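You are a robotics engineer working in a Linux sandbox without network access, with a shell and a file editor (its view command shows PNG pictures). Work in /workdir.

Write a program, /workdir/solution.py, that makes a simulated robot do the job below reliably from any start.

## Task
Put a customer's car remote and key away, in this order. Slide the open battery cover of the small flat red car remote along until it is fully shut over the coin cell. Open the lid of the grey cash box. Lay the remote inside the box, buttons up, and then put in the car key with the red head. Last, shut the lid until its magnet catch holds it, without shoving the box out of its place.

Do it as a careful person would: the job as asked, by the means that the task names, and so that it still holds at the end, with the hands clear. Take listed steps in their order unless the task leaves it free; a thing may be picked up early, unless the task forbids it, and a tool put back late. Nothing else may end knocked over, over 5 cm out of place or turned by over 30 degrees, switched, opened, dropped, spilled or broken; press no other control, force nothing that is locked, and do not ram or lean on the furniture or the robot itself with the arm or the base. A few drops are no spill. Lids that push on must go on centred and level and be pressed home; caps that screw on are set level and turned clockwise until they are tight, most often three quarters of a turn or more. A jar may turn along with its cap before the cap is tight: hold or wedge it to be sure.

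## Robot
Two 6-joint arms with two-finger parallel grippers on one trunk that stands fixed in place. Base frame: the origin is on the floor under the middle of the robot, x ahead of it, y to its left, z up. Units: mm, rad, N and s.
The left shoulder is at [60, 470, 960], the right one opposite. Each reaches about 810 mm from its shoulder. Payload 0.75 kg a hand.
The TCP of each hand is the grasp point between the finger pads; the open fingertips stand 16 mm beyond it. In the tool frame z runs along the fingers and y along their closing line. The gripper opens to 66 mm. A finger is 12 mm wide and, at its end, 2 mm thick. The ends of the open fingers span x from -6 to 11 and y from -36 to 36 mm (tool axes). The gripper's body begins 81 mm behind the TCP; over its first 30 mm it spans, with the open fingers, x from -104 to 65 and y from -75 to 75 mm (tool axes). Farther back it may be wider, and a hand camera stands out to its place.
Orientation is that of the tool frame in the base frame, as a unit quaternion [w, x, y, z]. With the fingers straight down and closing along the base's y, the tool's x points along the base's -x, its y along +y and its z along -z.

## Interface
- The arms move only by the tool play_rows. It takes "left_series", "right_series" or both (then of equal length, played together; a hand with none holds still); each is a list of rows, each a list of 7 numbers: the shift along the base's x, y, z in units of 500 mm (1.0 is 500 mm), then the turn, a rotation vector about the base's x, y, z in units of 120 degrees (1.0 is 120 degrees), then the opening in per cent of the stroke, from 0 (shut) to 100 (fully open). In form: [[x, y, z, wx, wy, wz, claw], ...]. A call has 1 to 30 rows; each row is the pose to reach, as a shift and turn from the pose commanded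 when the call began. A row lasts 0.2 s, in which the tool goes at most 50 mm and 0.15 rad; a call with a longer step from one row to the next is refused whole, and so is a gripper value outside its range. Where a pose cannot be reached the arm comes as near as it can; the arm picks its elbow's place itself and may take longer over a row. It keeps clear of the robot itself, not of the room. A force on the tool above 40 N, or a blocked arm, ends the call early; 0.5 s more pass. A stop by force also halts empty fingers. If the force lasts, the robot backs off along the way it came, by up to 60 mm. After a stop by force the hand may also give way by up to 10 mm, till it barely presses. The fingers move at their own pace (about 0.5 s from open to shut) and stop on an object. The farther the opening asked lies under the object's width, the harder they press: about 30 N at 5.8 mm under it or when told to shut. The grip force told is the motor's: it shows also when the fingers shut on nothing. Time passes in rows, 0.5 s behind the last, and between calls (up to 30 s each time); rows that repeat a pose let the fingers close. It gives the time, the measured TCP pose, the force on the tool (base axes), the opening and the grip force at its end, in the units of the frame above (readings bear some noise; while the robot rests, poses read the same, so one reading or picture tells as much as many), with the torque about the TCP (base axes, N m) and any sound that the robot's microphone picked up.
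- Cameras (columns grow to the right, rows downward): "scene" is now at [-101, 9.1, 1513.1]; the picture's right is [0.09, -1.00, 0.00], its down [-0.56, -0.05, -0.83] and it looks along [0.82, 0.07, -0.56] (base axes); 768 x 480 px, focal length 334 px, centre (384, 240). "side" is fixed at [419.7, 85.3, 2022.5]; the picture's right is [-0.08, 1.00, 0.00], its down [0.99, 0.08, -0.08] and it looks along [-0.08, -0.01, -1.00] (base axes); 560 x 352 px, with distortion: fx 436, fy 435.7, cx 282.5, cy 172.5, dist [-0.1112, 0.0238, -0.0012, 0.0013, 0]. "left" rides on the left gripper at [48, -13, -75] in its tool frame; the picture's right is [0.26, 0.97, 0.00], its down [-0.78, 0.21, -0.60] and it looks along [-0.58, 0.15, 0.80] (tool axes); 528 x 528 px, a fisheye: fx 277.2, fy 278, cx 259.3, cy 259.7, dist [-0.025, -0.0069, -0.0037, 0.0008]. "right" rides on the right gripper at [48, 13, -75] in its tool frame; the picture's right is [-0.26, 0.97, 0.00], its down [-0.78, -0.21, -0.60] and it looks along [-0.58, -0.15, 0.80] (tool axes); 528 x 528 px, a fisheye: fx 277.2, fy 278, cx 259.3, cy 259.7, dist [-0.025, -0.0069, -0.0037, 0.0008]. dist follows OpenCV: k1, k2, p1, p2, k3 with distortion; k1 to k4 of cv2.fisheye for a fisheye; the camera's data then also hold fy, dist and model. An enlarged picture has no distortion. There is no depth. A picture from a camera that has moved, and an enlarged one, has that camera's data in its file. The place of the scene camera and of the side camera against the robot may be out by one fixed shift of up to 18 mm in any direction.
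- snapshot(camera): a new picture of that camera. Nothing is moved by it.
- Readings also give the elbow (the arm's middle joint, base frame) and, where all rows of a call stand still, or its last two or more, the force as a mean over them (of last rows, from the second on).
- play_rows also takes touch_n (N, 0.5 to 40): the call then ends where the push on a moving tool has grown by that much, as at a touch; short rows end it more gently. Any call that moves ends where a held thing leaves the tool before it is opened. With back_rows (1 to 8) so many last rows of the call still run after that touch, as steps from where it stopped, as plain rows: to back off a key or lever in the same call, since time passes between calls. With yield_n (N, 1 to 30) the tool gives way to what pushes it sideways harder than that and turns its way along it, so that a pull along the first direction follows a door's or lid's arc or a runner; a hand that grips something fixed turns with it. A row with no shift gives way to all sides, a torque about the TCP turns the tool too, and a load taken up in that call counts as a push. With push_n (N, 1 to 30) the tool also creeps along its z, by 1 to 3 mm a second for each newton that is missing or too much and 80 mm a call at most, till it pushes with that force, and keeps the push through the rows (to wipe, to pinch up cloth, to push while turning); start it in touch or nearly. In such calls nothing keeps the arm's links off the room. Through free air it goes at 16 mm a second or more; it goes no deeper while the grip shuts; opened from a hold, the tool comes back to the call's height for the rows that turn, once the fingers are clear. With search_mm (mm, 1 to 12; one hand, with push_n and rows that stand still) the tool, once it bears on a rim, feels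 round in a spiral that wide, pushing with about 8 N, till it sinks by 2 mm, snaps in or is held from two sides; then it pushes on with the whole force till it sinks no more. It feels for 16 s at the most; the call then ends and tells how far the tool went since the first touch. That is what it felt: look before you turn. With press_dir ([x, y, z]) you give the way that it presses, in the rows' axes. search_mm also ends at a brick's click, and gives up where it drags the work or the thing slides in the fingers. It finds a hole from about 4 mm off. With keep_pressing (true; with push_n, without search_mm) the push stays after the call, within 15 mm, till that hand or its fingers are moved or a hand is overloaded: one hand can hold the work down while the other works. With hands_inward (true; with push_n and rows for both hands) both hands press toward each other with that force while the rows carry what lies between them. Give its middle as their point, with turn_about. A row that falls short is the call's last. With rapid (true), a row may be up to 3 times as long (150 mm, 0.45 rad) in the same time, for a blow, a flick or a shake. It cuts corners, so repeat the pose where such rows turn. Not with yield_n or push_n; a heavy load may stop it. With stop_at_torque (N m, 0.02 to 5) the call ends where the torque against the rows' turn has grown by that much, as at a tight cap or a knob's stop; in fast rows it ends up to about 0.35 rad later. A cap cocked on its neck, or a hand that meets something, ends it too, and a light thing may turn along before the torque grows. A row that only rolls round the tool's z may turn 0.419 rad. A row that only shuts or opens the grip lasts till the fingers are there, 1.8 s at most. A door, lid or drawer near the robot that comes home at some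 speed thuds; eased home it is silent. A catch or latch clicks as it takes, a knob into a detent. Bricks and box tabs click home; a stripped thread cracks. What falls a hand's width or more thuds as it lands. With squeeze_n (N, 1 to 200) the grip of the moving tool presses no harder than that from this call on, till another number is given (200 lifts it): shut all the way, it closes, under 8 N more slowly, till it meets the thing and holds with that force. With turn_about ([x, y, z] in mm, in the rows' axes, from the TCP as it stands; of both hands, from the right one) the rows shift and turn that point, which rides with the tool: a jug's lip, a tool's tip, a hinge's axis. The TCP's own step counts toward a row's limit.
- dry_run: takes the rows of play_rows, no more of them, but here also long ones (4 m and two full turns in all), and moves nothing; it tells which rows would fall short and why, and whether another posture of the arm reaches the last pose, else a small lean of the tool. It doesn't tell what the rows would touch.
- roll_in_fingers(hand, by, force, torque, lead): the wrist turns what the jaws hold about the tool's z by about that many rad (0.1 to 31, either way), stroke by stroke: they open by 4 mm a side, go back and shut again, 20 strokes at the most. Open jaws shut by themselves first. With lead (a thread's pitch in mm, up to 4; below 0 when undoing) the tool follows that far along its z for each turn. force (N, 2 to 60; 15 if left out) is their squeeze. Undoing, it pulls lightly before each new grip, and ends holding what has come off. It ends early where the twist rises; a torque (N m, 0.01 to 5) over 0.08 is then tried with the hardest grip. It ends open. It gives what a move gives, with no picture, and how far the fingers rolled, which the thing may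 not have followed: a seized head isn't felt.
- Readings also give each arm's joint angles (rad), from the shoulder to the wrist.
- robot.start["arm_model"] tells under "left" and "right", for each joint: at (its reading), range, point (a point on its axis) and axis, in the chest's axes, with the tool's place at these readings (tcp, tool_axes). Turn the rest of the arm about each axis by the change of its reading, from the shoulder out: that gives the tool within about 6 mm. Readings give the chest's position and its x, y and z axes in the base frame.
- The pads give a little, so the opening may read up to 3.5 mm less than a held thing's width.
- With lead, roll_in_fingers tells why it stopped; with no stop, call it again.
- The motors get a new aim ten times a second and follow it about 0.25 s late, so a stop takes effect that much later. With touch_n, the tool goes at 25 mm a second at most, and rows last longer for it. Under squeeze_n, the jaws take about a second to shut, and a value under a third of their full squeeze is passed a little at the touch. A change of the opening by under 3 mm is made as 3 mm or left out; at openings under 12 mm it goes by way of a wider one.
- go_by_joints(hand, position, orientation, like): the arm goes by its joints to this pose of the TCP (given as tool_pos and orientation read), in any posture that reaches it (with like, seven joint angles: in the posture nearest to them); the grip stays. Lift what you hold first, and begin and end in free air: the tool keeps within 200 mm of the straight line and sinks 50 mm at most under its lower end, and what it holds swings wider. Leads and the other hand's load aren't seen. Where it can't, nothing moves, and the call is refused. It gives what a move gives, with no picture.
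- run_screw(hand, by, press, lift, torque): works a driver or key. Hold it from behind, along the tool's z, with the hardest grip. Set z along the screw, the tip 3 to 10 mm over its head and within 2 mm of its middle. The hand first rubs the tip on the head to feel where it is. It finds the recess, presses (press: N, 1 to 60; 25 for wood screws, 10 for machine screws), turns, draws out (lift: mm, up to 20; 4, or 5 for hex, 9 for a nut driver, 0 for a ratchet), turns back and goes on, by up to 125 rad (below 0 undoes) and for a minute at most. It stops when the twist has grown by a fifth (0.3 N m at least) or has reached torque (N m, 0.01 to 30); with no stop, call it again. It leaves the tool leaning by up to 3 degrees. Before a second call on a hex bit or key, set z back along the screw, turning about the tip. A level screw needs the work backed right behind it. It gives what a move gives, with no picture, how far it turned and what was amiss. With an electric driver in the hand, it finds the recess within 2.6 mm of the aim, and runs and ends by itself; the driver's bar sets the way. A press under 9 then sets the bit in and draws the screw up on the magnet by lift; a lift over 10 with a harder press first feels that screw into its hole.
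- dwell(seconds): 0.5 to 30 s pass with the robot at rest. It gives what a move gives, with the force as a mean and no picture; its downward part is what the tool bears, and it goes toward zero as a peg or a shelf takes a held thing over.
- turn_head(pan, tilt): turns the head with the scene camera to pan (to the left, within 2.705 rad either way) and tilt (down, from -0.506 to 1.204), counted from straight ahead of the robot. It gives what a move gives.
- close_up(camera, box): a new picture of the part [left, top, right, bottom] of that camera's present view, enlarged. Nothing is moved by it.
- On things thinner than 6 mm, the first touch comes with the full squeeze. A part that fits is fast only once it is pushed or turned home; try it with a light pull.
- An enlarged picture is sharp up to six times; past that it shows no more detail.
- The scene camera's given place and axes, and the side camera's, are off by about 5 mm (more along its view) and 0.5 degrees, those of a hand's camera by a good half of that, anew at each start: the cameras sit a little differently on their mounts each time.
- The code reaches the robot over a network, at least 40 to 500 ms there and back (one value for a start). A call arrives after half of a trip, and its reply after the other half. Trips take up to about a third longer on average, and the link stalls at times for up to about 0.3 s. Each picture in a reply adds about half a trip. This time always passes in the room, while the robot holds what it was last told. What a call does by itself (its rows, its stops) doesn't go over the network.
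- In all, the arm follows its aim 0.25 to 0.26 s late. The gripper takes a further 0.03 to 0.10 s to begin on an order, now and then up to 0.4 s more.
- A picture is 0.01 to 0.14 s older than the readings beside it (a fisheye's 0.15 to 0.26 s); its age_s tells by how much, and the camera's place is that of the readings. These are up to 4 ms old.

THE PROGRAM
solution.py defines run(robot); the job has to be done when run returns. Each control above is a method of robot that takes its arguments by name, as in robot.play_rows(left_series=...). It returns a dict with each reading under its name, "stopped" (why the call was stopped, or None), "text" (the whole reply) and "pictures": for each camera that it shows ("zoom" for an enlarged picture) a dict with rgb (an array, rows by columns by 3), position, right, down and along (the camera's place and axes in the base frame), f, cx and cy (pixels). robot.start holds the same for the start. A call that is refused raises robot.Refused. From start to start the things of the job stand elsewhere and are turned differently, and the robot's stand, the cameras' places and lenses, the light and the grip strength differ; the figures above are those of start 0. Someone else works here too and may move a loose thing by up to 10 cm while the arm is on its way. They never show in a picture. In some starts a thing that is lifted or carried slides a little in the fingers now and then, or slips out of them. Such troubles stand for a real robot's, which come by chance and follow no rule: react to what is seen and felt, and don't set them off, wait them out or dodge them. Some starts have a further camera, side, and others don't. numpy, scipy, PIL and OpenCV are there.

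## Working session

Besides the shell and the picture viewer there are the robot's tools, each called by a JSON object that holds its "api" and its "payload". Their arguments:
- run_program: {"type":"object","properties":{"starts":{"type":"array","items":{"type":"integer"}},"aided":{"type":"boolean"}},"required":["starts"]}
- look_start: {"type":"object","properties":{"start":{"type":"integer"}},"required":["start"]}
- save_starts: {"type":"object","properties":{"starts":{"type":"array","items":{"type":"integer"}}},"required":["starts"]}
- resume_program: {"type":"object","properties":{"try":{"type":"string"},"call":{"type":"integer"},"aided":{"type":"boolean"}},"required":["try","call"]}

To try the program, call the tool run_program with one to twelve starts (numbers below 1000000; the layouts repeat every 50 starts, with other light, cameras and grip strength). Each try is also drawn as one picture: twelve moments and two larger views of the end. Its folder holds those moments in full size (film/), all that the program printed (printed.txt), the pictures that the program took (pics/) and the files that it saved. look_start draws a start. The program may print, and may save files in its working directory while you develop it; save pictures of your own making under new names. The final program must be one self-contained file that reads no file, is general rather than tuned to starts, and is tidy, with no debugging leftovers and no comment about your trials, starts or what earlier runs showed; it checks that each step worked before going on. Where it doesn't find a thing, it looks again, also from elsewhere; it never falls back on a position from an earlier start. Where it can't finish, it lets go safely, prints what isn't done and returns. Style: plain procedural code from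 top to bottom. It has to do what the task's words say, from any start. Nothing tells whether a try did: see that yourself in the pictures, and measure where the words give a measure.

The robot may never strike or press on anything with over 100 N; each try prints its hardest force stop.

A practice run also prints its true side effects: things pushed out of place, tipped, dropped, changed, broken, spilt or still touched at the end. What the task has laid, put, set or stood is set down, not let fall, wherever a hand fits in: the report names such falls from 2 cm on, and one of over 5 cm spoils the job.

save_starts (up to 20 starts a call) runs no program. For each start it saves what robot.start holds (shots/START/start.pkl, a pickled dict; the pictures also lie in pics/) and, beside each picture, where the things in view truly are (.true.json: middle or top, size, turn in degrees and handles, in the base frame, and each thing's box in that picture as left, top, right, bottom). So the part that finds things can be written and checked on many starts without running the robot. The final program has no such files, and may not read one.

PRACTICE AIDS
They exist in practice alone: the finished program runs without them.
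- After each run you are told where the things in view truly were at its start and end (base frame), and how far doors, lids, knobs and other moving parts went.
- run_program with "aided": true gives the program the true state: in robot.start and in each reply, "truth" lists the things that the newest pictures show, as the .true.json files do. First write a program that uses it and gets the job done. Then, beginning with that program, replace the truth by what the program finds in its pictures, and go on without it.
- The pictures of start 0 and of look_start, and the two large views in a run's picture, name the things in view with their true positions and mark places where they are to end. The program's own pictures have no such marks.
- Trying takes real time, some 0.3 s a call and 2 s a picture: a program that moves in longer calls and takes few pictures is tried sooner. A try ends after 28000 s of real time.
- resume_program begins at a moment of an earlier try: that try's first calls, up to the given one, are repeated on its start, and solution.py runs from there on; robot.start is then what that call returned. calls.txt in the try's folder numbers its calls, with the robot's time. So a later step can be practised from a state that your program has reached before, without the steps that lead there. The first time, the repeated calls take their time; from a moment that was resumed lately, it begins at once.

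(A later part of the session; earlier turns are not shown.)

{"api": "run_program", "payload": {"starts": [4,26,22], "aided": true}}

```text
start 4: the program ran to its end; ended at 38 s after 19 calls; force stops 0; side effects: none; picture: runs/014_start4/film.png
truly, at the start (base frame, mm): red car remote battery cover middle [399.0, -168.0, 894.0], slid to 24.0 (shut 0.0, open 24.0); cash box lid middle [412.0, 14.0, 956.0], turned to -0.0 degrees (shut 0.0, open 105.0); red car remote middle [398.0, -169.0, 886.0], turned 153.0 degrees; cash box top [413.0, 16.0, 884.0], turned -20.0 degrees; car key middle [501.0, 225.0, 883.0], turned 71.0 degrees; blister pack middle [450.0, 469.0, 884.0], turned -87.0 degrees; blister pack middle [451.0, 559.0, 884.0], turned -91.0 degrees; blister pack middle [451.0, 379.0, 884.0], turned -88.0 degrees; access card middle [497.0, -422.0, 883.0], turned -91.0 degrees; access card middle [497.0, -318.0, 883.0], turned -91.0 degrees; card tray middle [530.0, -370.0, 886.0], turned -90.0 degrees; access card middle [563.0, -422.0, 883.0], turned -89.0 degrees; battery pack middle [520.0, -670.0, 906.0], turned -82.0 degrees; coin cell middle [388.0, -189.0, 890.0], turned 153.0 degrees; access card middle [563.0, -318.0, 883.0], turned -90.0 degrees; red car remote lock button middle [418.0, -152.0, 896.0], slid to -0.0 (shut 0.0, open 2.0)
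truly, at the end (base frame, mm): red car remote battery cover middle [399.0, -168.0, 894.0], slid to 24.0 (shut 0.0, open 24.0); cash box lid middle [413.0, 8.0, 956.0], turned to -0.0 degrees (shut 0.0, open 105.0); red car remote middle [398.0, -169.0, 886.0], turned 153.0 degrees; cash box top [414.0, 11.0, 884.0], turned -21.0 degrees; car key middle [501.0, 225.0, 883.0], turned 71.0 degrees; cash box middle [414.0, 11.0, 907.0], turned -21.0 degrees; red car remote unlock button middle [401.0, -143.0, 896.0], slid to -0.0 (shut 0.0, open 2.0); red car remote lock button middle [418.0, -152.0, 896.0], slid to -0.0 (shut 0.0, open 2.0); coin cell middle [388.0, -189.0, 890.0], turned 153.0 degrees; access card middle [497.0, -422.0, 883.0], turned -91.0 degrees; electronics bench cards drawer middle [426.0, -150.0, 758.0], slid to 0.0 (shut 0.0, open 330.0); access card middle [497.0, -318.0, 883.0], turned -91.0 degrees; card tray middle [530.0, -370.0, 886.0], turned -90.0 degrees; access card middle [563.0, -422.0, 883.0], turned -89.0 degrees; label printer print button middle [735.0, 14.0, 933.0], slid to -0.0 (shut 0.0, open 2.0); battery pack middle [520.0, -670.0, 906.0], turned -82.0 degrees
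truly, parts that move: red car remote battery cover slides from 0 (shut) to 24 (open) mm: 24 at the start, 24 to 24 on the way, 24 at the end; cash box lid turns from 0 (shut) to 105 (open) degrees: -0 at the start, -0 to 0.2 on the way, -0 at the end; red car remote lock button slides from 0 (shut) to 2 (open) mm: -0 at the start, -0 to -0 on the way, -0 at the end; red car remote unlock button slides from 0 (shut) to 2 (open) mm: -0 at the start, -0 to -0 on the way, -0 at the end; electronics bench cards drawer slides from 0 (shut) to 330 (open) mm: 0 at the start, 0 to 0 on the way, 0 at the end; label printer print button slides from 0 (shut) to 2 (open) mm: -0 at the start, -0 to -0 on the way, -0 at the end
tips left [ 1.74 -1.86 18.99] 1.0
tips right [ 2.43  0.09 17.61] 0.9642857142857143
left 520.503590971286
          6.2 e [-0.5 -2.9 -1.8] [ 0.1 -0.4 -0.2] F [-9 16 -5] w 66.0 0.1 
          8.1 e [ 1.5  2.6 -2.4] [ 0.2 -0.1  0.4] F [ 2 -3  6] w 33.1 0.1 
touch    10.2 e [0.8 1.  5. ] [ 0.2 -0.3 -0.1] F [ 0  0 14] w 33.5 1.1 
7.8 32.8 [ 1.9   1.42 84.77]
up       15.5 e [  0.2  -0.9 -10.7] [ 0.8  0.6 -0.3] F [  3  -4 -23] w 7.7 32.6 
[ -5.  84.  36.   2.  -3. -14.] [2.3, -4.36, -24.13]
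    up lid 0.2 [412.0, 9.0, 970.0] 6 [880.0, 960.0] []
20 34.460792100603044 [ -5.  88.  26.  -1.   5. -11.] [2.71, -4.71, -23.43] [-0.2, -0.15, -0.15]
-25 19.816583910460736 [-5. 79. 12. -3. 10. -7.] [13.43, -26.05, -9.59] [0.4, 0.38, 0.28]
-10 12.976675519328069 [-4. 73. 14. -3.  8. -5.] [12.81, -24.33, -9.41] [0.34, 0.26, 0.23]
    x lid 0.2 [412.0, 9.0, 968.0] 6 [879.0, 957.0] []
         25.5 e [ 1.  -1.7  0.7] [-0.1 -0.2 -0.1] F [  3 -11  11] w 7.7 33.6 
    down lid -0.0 [413.0, 9.0, 956.0] 0 [880.0, 933.0] []
         29.1 e [ 0.5  1.5 -0.6] [0.1 0.6 0.3] F [ -2   1 -10] w 26.6 0.1 
20 39.94765882857621 [ -5.  37.  19.  10.  -6. -12.] [-0.94, 1.17, -8.55] [-0.28, -0.22, -0.16]
-25 28.228536679562012 [-4. 25. -1.  7.  5. -5.] [7.09, -14.21, 3.99] [0.28, 0.22, 0.21]
-10 21.680232833324112 [-3. 17.  2.  5.  3. -4.] [5.69, -10.83, 4.42] [0.31, 0.2, 0.2]
         37.8 e [ 1.3 -0.3  3.4] [-0.5 -0.3 -0. ] F [  9 -15   2] w 66.0 0.1

start 26: the program crashed; ended at 22 s after 9 calls; force stops 1, the hardest at 40 N; side effects: cash box lid is still touched; picture: runs/014_start26/film.png
truly, at the start (base frame, mm): red car remote battery cover middle [382.0, -150.0, 894.0], slid to 24.0 (shut 0.0, open 24.0); cash box lid middle [426.0, 28.0, 956.0], turned to -0.0 degrees (shut 0.0, open 105.0); red car remote middle [380.0, -150.0, 886.0], turned 90.0 degrees; car key middle [426.0, 325.0, 883.0], turned -107.0 degrees; blister pack middle [451.0, 429.0, 884.0], turned -88.0 degrees; blister pack middle [450.0, 519.0, 884.0], turned -87.0 degrees; blister pack middle [451.0, 609.0, 884.0], turned -91.0 degrees; access card middle [497.0, -372.0, 883.0], turned -91.0 degrees; battery pack middle [520.0, -620.0, 906.0], turned -82.0 degrees;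 card tray middle [530.0, -320.0, 886.0], turned -90.0 degrees; access card middle [563.0, -372.0, 883.0], turned -89.0 degrees; access card middle [497.0, -268.0, 883.0], turned -91.0 degrees; red car remote lock button middle [404.0, -159.0, 896.0], slid to -0.0 (shut 0.0, open 2.0); coin cell middle [358.0, -150.0, 890.0], turned 90.0 degrees; battery pack middle [510.0, -730.0, 906.0], turned -95.0 degrees; access card middle [563.0, -268.0, 883.0], turned -90.0 degrees
truly, at the end (base frame, mm): red car remote battery cover middle [382.0, -150.0, 894.0], slid to 24.0 (shut 0.0, open 24.0); cash box lid middle [432.0, 24.0, 965.0], turned to 0.1 degrees (shut 0.0, open 105.0); red car remote middle [380.0, -150.0, 886.0], turned 90.0 degrees; car key middle [426.0, 325.0, 883.0], turned -107.0 degrees; cash box middle [433.0, 20.0, 915.0], turned -105.0 degrees; red car remote unlock button middle [404.0, -140.0, 896.0], slid to -0.0 (shut 0.0, open 2.0); red car remote lock button middle [404.0, -159.0, 896.0], slid to -0.0 (shut 0.0, open 2.0); coin cell middle [358.0, -150.0, 890.0], turned 90.0 degrees; electronics bench cards drawer middle [426.0, -100.0, 758.0], slid to 0.0 (shut 0.0, open 330.0); access card middle [497.0, -268.0, 883.0], turned -91.0 degrees; blister pack middle [451.0, 429.0, 884.0], turned -88.0 degrees; blister pack middle [450.0, 519.0, 884.0], turned -87.0 degrees; label printer print button middle [735.0, 64.0, 933.0], slid to -0.0 (shut 0.0, open 2.0); access card middle [563.0, -268.0, 883.0], turned -90.0 degrees; blister pack middle [451.0, 609.0, 884.0], turned -91.0 degrees; label printer middle [750.0, 100.0, 922.0], turned -90.0 degrees
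truly, parts that move: red car remote battery cover slides from 0 (shut) to 24 (open) mm: 24 at the start, 24 to 24 on the way, 24 at the end; cash box lid turns from 0 (shut) to 105 (open) degrees: -0 at the start, -0 to 0.1 on the way, 0.1 at the end; red car remote lock button slides from 0 (shut) to 2 (open) mm: -0 at the start, -0 to -0 on the way, -0 at the end; red car remote unlock button slides from 0 (shut) to 2 (open) mm: -0 at the start, -0 to -0 on the way, -0 at the end; electronics bench cards drawer slides from 0 (shut) to 330 (open) mm: 0 at the start, 0 to 0 on the way, 0 at the end; label printer print button slides from 0 (shut) to 2 (open) mm: -0 at the start, -0 to -0 on the way, -0 at the end
tips left [ 6.64 -0.09 14.95] 0.9166666666666666
tips right [-0.82  0.08 14.56] 0.9523809523809523
right 512.0882533149859
          6.8 e [ 2.5  5.1 -1.2] [ 0.6 -0.1  0.2] F [-14 -14  -2] w 66.0 0.1 
          8.8 e [-2.5 -2.2 -1.8] [-0.4  0.1  0.2] F [2 2 7] w 33.3 0.0 
touch    11.2 e [-0.5 -0.3  6.5] [ 0.3 -0.3  0.2] F [ 2  1 13] w 33.3 0.1 
7.8 29.3 [-3.2   1.52 86.44]
up       17.1 e [  2.3  -2.3 -19.2] [-1.3  0.9 -0.8] F [  6   7 -25] w 7.8 28.8 
[ -1.  94.  37.  -2.  -7. -13.] [4.88, 6.16, -25.03]
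    up lid 0.1 [431.0, 24.0, 962.0] 3 [880.0, 944.0] []
20 18.287065545194082 [  0. 103.  41.  -7.  -6.  -9.] [8.78, 9.47, -26.81] [0.2, -0.33, -0.31]
STOP stopped in row 5 (right hand): the force on the tool passed its limit at 40 N (the readings are from after the stop); the commanded pose is now the measured one
Traceback (most recent call last):
  File "solution.py", line 258, in run
    go(h,S['cmd'][h][0]+A(0,0,d),speed=3,hold=2); print(d,tip(h)[2]-t0[2],tor(),S['r'][h+'_mean force'],S['r'][h+'_wrist_torque'])
                                                                                ~~~~~~^^^^^^^^^^^^^^^^^
KeyError: 'right_mean force'

start 22: the program crashed; ended at 14 s after 6 calls; force stops 0; side effects: none; picture: runs/014_start22/film.png
truly, at the start (base frame, mm): red car remote battery cover middle [406.0, -132.0, 894.0], slid to 24.0 (shut 0.0, open 24.0); cash box lid middle [418.0, 160.0, 956.0], turned to -0.0 degrees (shut 0.0, open 105.0); red car remote middle [407.0, -131.0, 886.0], turned -21.0 degrees; car key middle [358.0, 338.0, 883.0], turned -1.0 degrees; blister pack middle [451.0, 429.0, 884.0], turned -88.0 degrees; blister pack middle [450.0, 519.0, 884.0], turned -87.0 degrees; blister pack middle [451.0, 609.0, 884.0], turned -91.0 degrees; access card middle [497.0, -372.0, 883.0], turned -91.0 degrees; battery pack middle [520.0, -620.0, 906.0], turned -82.0 degrees; card tray middle [530.0, -320.0, 886.0], turned -90.0 degrees; access card middle [563.0, -372.0, 883.0], turned -89.0 degrees; access card middle [497.0, -268.0, 883.0], turned -91.0 degrees; battery pack middle [510.0, -730.0, 906.0], turned -95.0 degrees; red car remote unlock button middle [407.0, -157.0, 896.0], slid to -0.0 (shut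 0.0, open 2.0); red car remote lock button middle [389.0, -150.0, 896.0], slid to -0.0 (shut 0.0, open 2.0); cash box middle [420.0, 159.0, 906.0], turned -131.0 degrees
truly, at the end (base frame, mm): red car remote battery cover middle [406.0, -132.0, 894.0], slid to 24.0 (shut 0.0, open 24.0); cash box lid middle [413.0, 173.0, 956.0], turned to -0.0 degrees (shut 0.0, open 105.0); red car remote middle [407.0, -131.0, 886.0], turned -21.0 degrees; car key middle [358.0, 338.0, 883.0], turned -1.0 degrees; cash box middle [415.0, 171.0, 907.0], turned -133.0 degrees; blister pack middle [451.0, 429.0, 884.0], turned -88.0 degrees; coin cell middle [415.0, -111.0, 890.0], turned -21.0 degrees; label printer print button middle [735.0, 64.0, 933.0], slid to -0.0 (shut 0.0, open 2.0); red car remote lock button middle [389.0, -150.0, 896.0], slid to -0.0 (shut 0.0, open 2.0); access card middle [497.0, -372.0, 883.0], turned -91.0 degrees; red car remote unlock button middle [407.0, -157.0, 896.0], slid to -0.0 (shut 0.0, open 2.0); blister pack middle [450.0, 519.0, 884.0], turned -87.0 degrees; label printer middle [750.0, 100.0, 922.0], turned -90.0 degrees; battery pack middle [520.0, -620.0, 906.0], turned -82.0 degrees; electronics bench cards drawer middle [426.0, -100.0, 758.0], slid to 0.0 (shut 0.0, open 330.0); card tray middle [530.0, -320.0, 886.0], turned -90.0 degrees
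truly, parts that move: red car remote battery cover slides from 0 (shut) to 24 (open) mm: 24 at the start, 24 to 24 on the way, 24 at the end; cash box lid turns from 0 (shut) to 105 (open) degrees: -0 at the start, -0 to -0 on the way, -0 at the end; red car remote unlock button slides from 0 (shut) to 2 (open) mm: -0 at the start, -0 to -0 on the way, -0 at the end; red car remote lock button slides from 0 (shut) to 2 (open) mm: -0 at the start, -0 to -0 on the way, -0 at the end; label printer print button slides from 0 (shut) to 2 (open) mm: -0 at the start, -0 to -0 on the way, -0 at the end; electronics bench cards drawer slides from 0 (shut) to 330 (open) mm: 0 at the start, 0 to 0 on the way, 0 at the end
tips left [ 7.3  -3.59 13.65] 0.9642857142857143
tips right [ 5.82 -1.98 14.23] 0.9404761904761905
left 555.0430833438505
          5.0 e [-0.4 -0.9 -0.3] [ 0.8 -0.1 -0.4] F [-16  14 -10] w 66.0 0.0 
          6.8 e [ 1.4  4.4 -2.6] [ 0.8 -0.   0.5] F [ 17 -14   4] w 33.2 0.2 
touch     8.9 e [1.8 3.1 4.8] [ 0.5 -0.6  0.6] F [ 7 -4 22] w 32.0 0.1 
7.8 33.1 [ 2.37  3.83 84.62]
STOP stopped in row 14 (left hand): the held thing left the tool; the commanded pose is now the measured one
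up       14.1 e [1.8 1.3 6.4] [ 0.  -0.6  0.8] F [ 6 -6  4] w 0.0 25.4 
Traceback (most recent call last):
  File "solution.py", line 254, in run
    mv(h,t0+A(0,0,25),speed=2,press=A(0,0,8),tag='up',hold=2); print(tor(),S['r'][h+'_mean force']); a=lidstate('up')
                                                                           ~~~~~~^^^^^^^^^^^^^^^^^
KeyError: 'left_mean force'
```

```bash
cd /workdir; ls; ls dev runs; cat dev/base.py
```

```text
dev
pics
runs
shots
solution.py
start0
tab.py
v
dev:
base.py
e1.py
e2.py
e3.py
e4.py
e5.py
e6.py
e7.py
e8.py
fit.py
hand.py
kin.py
mont.py
mot.py
rect.py
t1.py
t2.py
t3.py

runs:
002_start1
005_start2
005_start6
006_start6
007_start6
008_start6
009_start4
009_start6
010_start4
011_start6
012_start10
013_start10
014_start22
014_start26
014_start4
import numpy as np, pickle, cv2
from scipy.spatial.transform import Rotation as Rot
A=lambda *v: np.array(v,float)
unit=lambda v: np.asarray(v,float)/np.linalg.norm(v)
S={'cmd':{}, 'n':0, 'log':[]}
def quat_R(q): return Rot.from_quat([q[1],q[2],q[3],q[0]]).as_matrix()
def R_quat(R):
    q=Rot.from_matrix(R).as_quat(); return [float(q[3]),*map(float,q[:3])]
def rv(v): return Rot.from_rotvec(v).as_matrix()
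def logR(R): return Rot.from_matrix(R).as_rotvec()
def pose(r,h): return np.array(r[h+'_tool_pos'],float), quat_R(r[h+'_orientation'])
def frame(z,y):
    z=unit(z); y=unit(np.asarray(y,float)-z*(z@np.asarray(y,float))); return np.column_stack([np.cross(y,z),y,z])
def init(robot):
    S['robot']=robot; S['r']=robot.start
    for h in ('left','right'):
        p,R=pose(robot.start,h); S['cmd'][h]=[p,R,100.0*robot.start[h+'_width']/66]
def brief(h,tag=''):
    r=S['r']; p,R=pose(r,h); c=S['cmd'][h]
    print(tag,h,'t',r['clock'],'p',p,'err',np.round(p-c[0],1),np.round(np.degrees(logR(R@c[1].T)),1),'F',r[h+'_contact_force'],'w',r[h+'_width'],r['stopped'])
def path(h,way,speed=40,turn=0.12,hold=0,**kw):
    p0,R0,c0=S['cmd'][h]; rows=[]
    p,R,c=p0,R0,c0
    for q,Q,d in way:
        Q=R if Q is None else Q; d=c if d is None else d; q=p if q is None else np.asarray(q,float)
        w=logR(Q@R.T); n=max(1,int(np.ceil(max(np.linalg.norm(q-p)/speed,np.linalg.norm(w)/turn))))
        for i in range(1,n+1): rows.append((p+(q-p)*i/n, rv(w*i/n)@R, c+(d-c)*i/n))
        p,R,c=q,Q,d
    rows+= [rows[-1]]*hold
    while rows:
        part,rows=rows[:24],rows[24:]
        p0,R0,_=S['cmd'][h]
        ser=[[*map(float,(a-p0)/500),*map(float,logR(B@R0.T)/np.radians(120)),float(np.clip(d,0,100))] for a,B,d in part]
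        r=S['r']=S['robot'].play_rows(**{h+'_series':ser},**kw)
        S['cmd'][h]=list(part[-1])
        if r['stopped']:
            print('STOP',r['stopped']); S['cmd'][h]=[*pose(r,h),part[-1][2]]; break
    return S['r']
def go(h,p=None,R=None,c=None,**kw): return path(h,[(p,R,c)],**kw)
def truth():
    for t in S['r'].get('truth',[]): S.setdefault('T',{})[t['name']]=t
    return S['T']
def project(p,X):
    d=np.asarray(X,float)-p['position']; x,y,z=d@p['right'],d@p['down'],d@p['along']
    if p.get('model')=='fisheye':
        r=np.hypot(x,y)+1e-9; t=np.arctan2(r,z); k=p['dist']
        s=t*(1+k[0]*t**2+k[1]*t**4+k[2]*t**6+k[3]*t**8)/r; x,y=x*s,y*s
    else:
        x,y=x/z,y/z
        if p.get('model')=='radial':
            k=p['dist']; r2=x*x+y*y; s=1+k[0]*r2+k[1]*r2*r2; x,y=x*s+2*k[2]*x*y+k[3]*(r2+2*x*x),y*s+k[2]*(r2+2*y*y)+2*k[3]*x*y
    return np.stack([p['cx']+p['f']*x,p['cy']+p.get('fy',p['f'])*y],-1)
def keep(tag,p):
    S['log'].append((tag,p,{k:v for k,v in S['r'].items() if k!='pictures'})); return p
def snap(cam,tag=''):
    r=S['robot'].snapshot(camera=cam); S.setdefault('cam',{})[cam]=r['pictures'][cam]
    if 'truth' in r: S['r']['truth']=r['truth']
    return keep(tag or cam,r['pictures'][cam])
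def zoom(cam,X,mm,tag=''):
    p=S['cam'][cam]; u=project(p,X); hh=max(20,mm*p['f']/np.linalg.norm(np.asarray(X)-p['position']))
    H,W=p['rgb'].shape[:2]
    r=S['robot'].close_up(camera=cam,box=[int(max(0,u[0]-hh)),int(max(0,u[1]-hh)),int(min(W,u[0]+hh)),int(min(H,u[1]+hh))])
    return keep(tag or cam+'zoom',r['pictures']['zoom'])
def dump(): pickle.dump(S['log'],open('log.pkl','wb'))
np.set_printoptions(suppress=True,precision=2,linewidth=200)
```

```bash
cd /workdir; cat dev/fit.py dev/hand.py dev/mot.py
```

```text
from scipy.optimize import least_squares
from scipy.ndimage import map_coordinates, gaussian_filter, gaussian_filter1d
Rz=lambda a: rv(A(0,0,a))
def slab(hx,hy,r,z,cx=0.,cy=0.,n=5):
    a=np.linspace(0,np.pi/2,n); q=np.column_stack([hx-r+r*np.cos(a),hy-r+r*np.sin(a)])
    q=np.vstack([q*s for s in ((1,1),(1,-1),(-1,1),(-1,-1))])+[cx,cy]
    return np.column_stack([q,np.full(len(q),float(z))])
def rim(eye,pts,step):
    """samples on the outline of a convex body seen from eye; points and a point a little outside"""
    w=unit(pts.mean(0)-eye); u=unit(np.cross(w,A(0.3,0.9,0.1))); v=np.cross(w,u)
    d=pts-eye; q=np.column_stack([d@u,d@v])/(d@w)[:,None]
    idx=cv2.convexHull((1000*q).astype(np.float32),returnPoints=False)[:,0]
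    a=pts[idx]; b=np.roll(a,-1,0); L=np.linalg.norm(np.cross(b-a,w),axis=1)+1e-9; s=np.r_[0,np.cumsum(L)]
    t=np.arange(step/2,s[-1],step); k=np.searchsorted(s,t)-1
    X=a[k]+(b-a)[k]*((t-s[k])/L[k])[:,None]; T=(b-a)[k]/L[k][:,None]
    N=np.cross(T,X-eye); N/=np.linalg.norm(N,axis=1)[:,None]
    N*=np.sign(np.sum(N*(X-pts.mean(0)),1))[:,None]
    return X,T,N
def placed(P,X,pivot):
    """P: x y z yaw rx ry rz. model points as they show in the camera as read"""
    W=X@Rz(P[3]).T+P[:3]
    return (W-pivot)@rv(P[4:7])+pivot
def find_edges(pic,img,P,pivot,pts,step,reach,sign,valid=None):
    eye=(rv(P[4:7])@(pic['position']-pivot)+pivot-P[:3])@Rz(P[3])
    X,T,N=rim(eye,pts,step)
    u=project(pic,placed(P,X,pivot)); t=project(pic,placed(P,X+0.1*T,pivot))-u; o=project(pic,placed(P,X+0.1*N,pivot))-u
    n=np.column_stack([t[:,1],-t[:,0]]); n/=np.linalg.norm(n,axis=1)[:,None]; k=np.sum(n*o,1); n*=np.sign(k)[:,None]; k=np.abs(k)*10
    m=max(3,int(reach*np.median(k)))+2; s=np.arange(-m,m+1.)
    q=u[:,None]+s[None,:,None]*n[:,None]-0.5
    prof=map_coordinates(img,[q[...,1],q[...,0]],order=1,cval=np.nan)
    g=-sign*np.gradient(prof,axis=1); g[np.isnan(g)]=0
    j=np.argmax((g*np.exp(-0.5*(s/m)**2))[:,1:-1],1)+1; i=np.arange(len(j))
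    a,b,c=g[i,j-1],g[i,j],g[i,j+1]
    e=u+(s[j]+np.clip(0.5*(a-c)/np.minimum(a-2*b+c,-1e-9),-1,1))[:,None]*n
    ok=b>0.3*np.percentile(b,80)+1e-6
    if valid is not None: ok&=map_coordinates(valid,[e[:,1]-0.5,e[:,0]-0.5],order=0)>0
    return X[ok],e[ok],n[ok]/k[ok,None],len(X)
def refine(pic,img,parts,P0,sig,pivot,reaches=(6,4,2,1,1),valid=None,start=None):
    P0=np.array(P0,float); sig=np.array(sig,float); P=P0.copy() if start is None else np.array(start,float)
    for reach in reaches:
        E=[find_edges(pic,img,P,pivot,pts,step,reach,sign,valid) for pts,step,sign in parts]
        X,e,n=(np.vstack([x[i] for x in E]) for i in range(3))
        res=lambda P: np.sum((project(pic,placed(P,X,pivot))-e)*n,1)
        c=0.25*reach
        for it in range(4):
            r=res(P); J=np.column_stack([(res(P+1e-4*d)-r)/1e-4 for d in np.eye(7)])
            w=1/(1+(r/c)**2)/c**2/4
            P=P-np.linalg.solve(J.T@(J*w[:,None])+np.diag(sig**-2),J.T@(w*r)+(P-P0)/sig**2)
    r=res(P)
    return P,np.sum(np.abs(r)<0.6*reach)/sum(x[3] for x in E),(X,e,n,r)
def redness(pic):
    f=pic['rgb'].astype(np.float32); return gaussian_filter(f[...,0]-0.5*(f[...,1]+f[...,2]),1.0)
def remote_parts(g=(20,40,2.0,1.6,13,7.5,9.5,-24,18,0.8)):
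    hx,hy,c,cz,h,br,bx,by,bh,bc=g
    body=np.vstack([slab(hx,hy,c,cz,n=2),slab(hx,hy,c,h-cz,n=2),slab(hx-c,hy-c,0,0,n=2),slab(hx-c,hy-c,0,h,n=2)])
    return [(body,1.5,1)]+[(np.vstack([slab(br,br,br,h,s*bx,by,9),slab(br,br,br,bh-bc,s*bx,by,9),slab(br-bc,br-bc,br-bc,bh,s*bx,by,9)]),1.5,-1) for s in (1,-1)]
def draw(pic,P,pivot,dbg,sc=1):
    im=cv2.resize(pic['rgb'],None,fx=sc,fy=sc,interpolation=cv2.INTER_CUBIC); X,e,n,r=dbg
    for a in project(pic,placed(P,X,pivot)): cv2.circle(im,tuple(int(v) for v in a*sc),1,(0,255,0),-1)
    for a in e: cv2.circle(im,tuple(int(v) for v in a*sc),1,(255,255,0),-1)
    return im
def in_tool(p,r,h):
    o,R=pose(r,h); q=dict(p); q['position']=(p['position']-o)@R
    for k in('right','down','along'): q[k]=p[k]@R
    return q
def finger_edges():
    out=[]
    for s in (1,-1):
        a=A(5,s*33,0);b=A(-5,s*33,0);c=A(5,s*34.66,0);b2=A(-13.76,s*35.38,-25);c2=A(7.64,s*42.37,-15)
        for p,q,n in ((b2,b,16),(b,a,10),(a,c,2),(c,c2,14)):
            t=(np.arange(n)+.5)[:,None]/n; out.append(np.column_stack([p+(q-p)*t,np.tile(unit(q-p),(n,1)),np.full(n,s)]))
    return np.vstack(out)
def find_tips(p,r,h):
    q=in_tool(p,r,h); img=gaussian_filter(p['rgb'].astype(np.float32).mean(2),.7); Sg=finger_edges(); d=A(3,0,17.5)
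    for reach in (30,30,20,12,6,4,3):
        u=project(q,Sg[:,:3]+d); t=project(q,Sg[:,:3]+d+.1*Sg[:,3:6])-u
        n=np.column_stack([t[:,1],-t[:,0]])*Sg[:,6:]; n/=np.linalg.norm(n,axis=1)[:,None]
        s=np.arange(-reach,reach+1.); P=u[:,None]+s[None,:,None]*n[:,None]-.5
        G=np.gradient(map_coordinates(img,[P[...,1],P[...,0]],order=1),axis=1)
        j=np.argmax(G[:,1:-1],1)+1;i=np.arange(len(j));a,b,c=G[i,j-1],G[i,j],G[i,j+1]
        e=u+(s[j]+np.clip(.5*(a-c)/np.minimum(a-2*b+c,-1e-9),-1,1))[:,None]*n; ok=b>6
        f=least_squares(lambda d:np.sum((project(q,Sg[:,:3]+d)-e)*n,1)*ok,d,loss='cauchy',f_scale=reach/5); d=f.x
    S.setdefault('tip',{})[h]=d; print('tips',h,d,np.mean(ok&(np.abs(f.fun)<.6)))
def tip(h):
    p,R=pose(S['r'],h); return p+R@S['tip'][h]
def settle(h,target,R=None,tol=0.8,axes=(1,1,1),n=4):
    for i in range(n):
        e=(target-tip(h))*axes
        if np.linalg.norm(e)<tol: break
        go(h,S['cmd'][h][0]+e,hold=2,speed=15)
    print('settled',i,target-tip(h))
def tip_go(h,t,R=None,c=None,**kw):
    R=S['cmd'][h][1] if R is None else R
    return go(h,t-R@S['tip'][h],R,c,**kw)
def see_remote(h,P,tag,reaches=(10,8,6,4,2,1,1)):
    p=snap(h,tag); pv=tip(h)
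    P0=np.r_[P[:4],0,0,0]
    Q,q,dbg=refine(p,redness(p),remote_parts(),P0,[30,30,20,0.01,.1,.1,.1],pv,reaches,start=P)
    loc=(pv-Q[:3])@Rz(Q[3])
    print(tag,'remote',Q[:3],np.degrees(Q[3:]),round(q,2),'tip in remote',loc); return Q
def tr(*names):
    T=truth()
    for n in names:
        t=T.get(n,{}); print('   true',n,t.get('centre'),t.get('now'),t.get('yaw'))
SH={'left':A(60,470,960),'right':A(60,-470,960)}
L1,L2,L3=305.9,300.,200.
STIFF=A(150,150,270,40,40,20)*1000
Ry=lambda a: rv(A(0,a,0))
def ik(h,p,R,near=None):
    W=p-L3*R[:,2]-SH[h]; az=np.arctan2(W[1],W[0]); r=np.hypot(W[0],W[1]); d=min(np.hypot(r,W[2]),L1+L2-0.05)
    b=np.arctan2(r,W[2]); a1=b-np.arccos((L1**2+d*d-L2**2)/(2*L1*d)); a2=b+np.arccos((L2**2+d*d-L1**2)/(2*L2*d))
    M=(Rz(az)@Ry(a2)).T@R
    return A(az,a1,a2-a1,np.arctan2(M[1,2],M[0,2]),np.arccos(np.clip(M[2,2],-1,1)),np.arctan2(M[2,1],-M[2,0]))
def fk(h,q):
    B=Rz(q[0]); R=B@Ry(q[1]+q[2])@Rz(q[3])@Ry(q[4])@Rz(q[5])
    return SH[h]+B@(L1*Ry(q[1])[:,2]+L2*Ry(q[1]+q[2])[:,2])+L3*R[:,2],R
def now_q(h): return ik(h,*pose(S['r'],h))
def lag_init():
    S['lag']={h:{'x':np.column_stack([A(0,10,12,0,0,0),A(4,19,10,5,7,4)])/1000,'P':np.array([np.diag(A(6,4)**2)/1e6]*6),'dir':np.zeros(6)} for h in SH}
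def tipfk(h,q):
    a,B=fk(h,q); return a+B@S['tip'][h]
def give(h,q,press):
    if press is None: return 0
    return np.array([(tipfk(h,q+1e-4*e)-tipfk(h,q))/1e-4 for e in np.eye(6)])@press/STIFF
def learn(h,q0,qc,s,run):
    G=S['lag'][h]; q1=now_q(h); dq=q1-qc
    for j in range(6):
        G['P'][j]+=np.diag([(0.01*np.abs(q1-q0)[[1,2,4,j]].sum())**2+1e-7,1e-7])
        if run[j]:
            H=A(1,-s[j]); K=G['P'][j]@H/(H@G['P'][j]@H+2e-6)
            G['x'][j]+=K*np.clip(dq[j]-H@G['x'][j],-.015,.015); G['P'][j]-=np.outer(K,H@G['P'][j])
    S.setdefault('lagdata',[]).append((h,q0,q1,qc,s.copy(),run.copy()))
def move(h,way,speed=25,turn=0.09,hold=1,press=None,free=True,**kw):
    G=S['lag'][h]; p,R=pose(S['r'],h); off=S['tip'][h]; t=p+R@off; c=S['cmd'][h][2]; steps=[]
    for u,Q,d in way:
        Q=R if Q is None else Q; d=c if d is None else d; u=t if u is None else np.asarray(u,float)
        w=logR(Q@R.T); n=max(1,int(np.ceil(max(np.linalg.norm(u-t)/speed,np.linalg.norm(w)/turn))))
        for i in range(1,n+1): steps.append((t+(u-t)*i/n,rv(w*i/n)@R,c+(d-c)*i/n))
        t,R,c=u,Q,d
    q0=now_q(h); Q=np.array([q0]+[ik(h,t-R@off,R) for t,R,c in steps]); rows=[]
    for i,(t,R,c) in enumerate(steps,1):
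        q=Q[i]; d=Q[i]-Q[max(0,i-3)]; s=np.where(np.abs(d)>0.001,np.sign(d),0)
        qc=q-G['x'][:,0]+s*G['x'][:,1]+give(h,q,press)
        rows.append((*fk(h,qc),c))
    path(h,rows,speed=48,turn=0.145,hold=hold,**kw)
    if free and press is None and not S['r']['stopped']:
        learn(h,q0,qc,s,(np.abs(d)>0.006)&(s*(now_q(h)-q0)>0.006))
    S.setdefault('aim',{})[h]=(t,R)
    return S['r']
def trim(h,tol=1.0,n=3):
    t,R=S['aim'][h]; G=S['lag'][h]; q=ik(h,t-R@S['tip'][h],R)
    for i in range(n):
        if np.linalg.norm(tip(h)-t)<tol: break
        q0=now_q(h); d=q-q0; s=np.where(np.abs(d)>0.0012,np.sign(d),0)
        qc=q-G['x'][:,0]+s*G['x'][:,1]
        path(h,[(*fk(h,qc),None)],speed=48,turn=0.145,hold=2)
        e=s*(q-now_q(h)); learn(h,q0,qc,s,(s!=0)&((s*(now_q(h)-q0)>0.002)|(e>0.002)))
        print('   trim',np.round(tip(h)-t,1),np.round(d*1000),np.round((now_q(h)-q)*1000))
def relax(h,press=None,c=None,hold=1):
    q=now_q(h); path(h,[(*fk(h,q-S['lag'][h]['x'][:,0]+give(h,q,press)),c)],speed=48,turn=0.145,hold=hold)
def mv(h,t=None,R=None,c=None,tag='',**kw):
    if R is None and h in S.get('aim',{}): R=S['aim'][h][1]
    if t is None and h in S.get('aim',{}): t=S['aim'][h][0]
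    move(h,[(t,R,c)],**kw)
    r=S['r']; print(f"{tag:8s}{r['clock']:5.1f} e",np.round(tip(h)-S['aim'][h][0],1),np.round(np.degrees(logR(pose(r,h)[1]@S['aim'][h][1].T)),1),'F',np.round(r[h+'_contact_force']).astype(int),'w',r[h+'_width'],r[h+'_grip_force'],[l for l in r['text'].split('\n') if 'sound' in l or 'click' in l or 'thud' in l] or '')
def reach(h,t,R): return np.linalg.norm(t-216*R[:,2]-SH[h])
def box_truth():
    l=truth()['cash box lid']; H=A(*l['pivot']); ex=-A(*l['axis']); ex=unit(ex*[1,1,0]); ey=np.cross((0,0,1),ex); B=H-86.5*ey; B[2]=880
    return B,ex,ey,H
def lidstate(tag):
    snap('scene',tag); T=truth(); b=T.get('cash box',{}); print('   ',tag,'lid',T['cash box lid']['now'],T['cash box lid']['centre'],b.get('tilt'),b.get('foot_top_z'),[l for l in S['r']['text'].split('\n') if not l.startswith(('left','right','chest','head','clock'))]); return T['cash box lid']['now']
```

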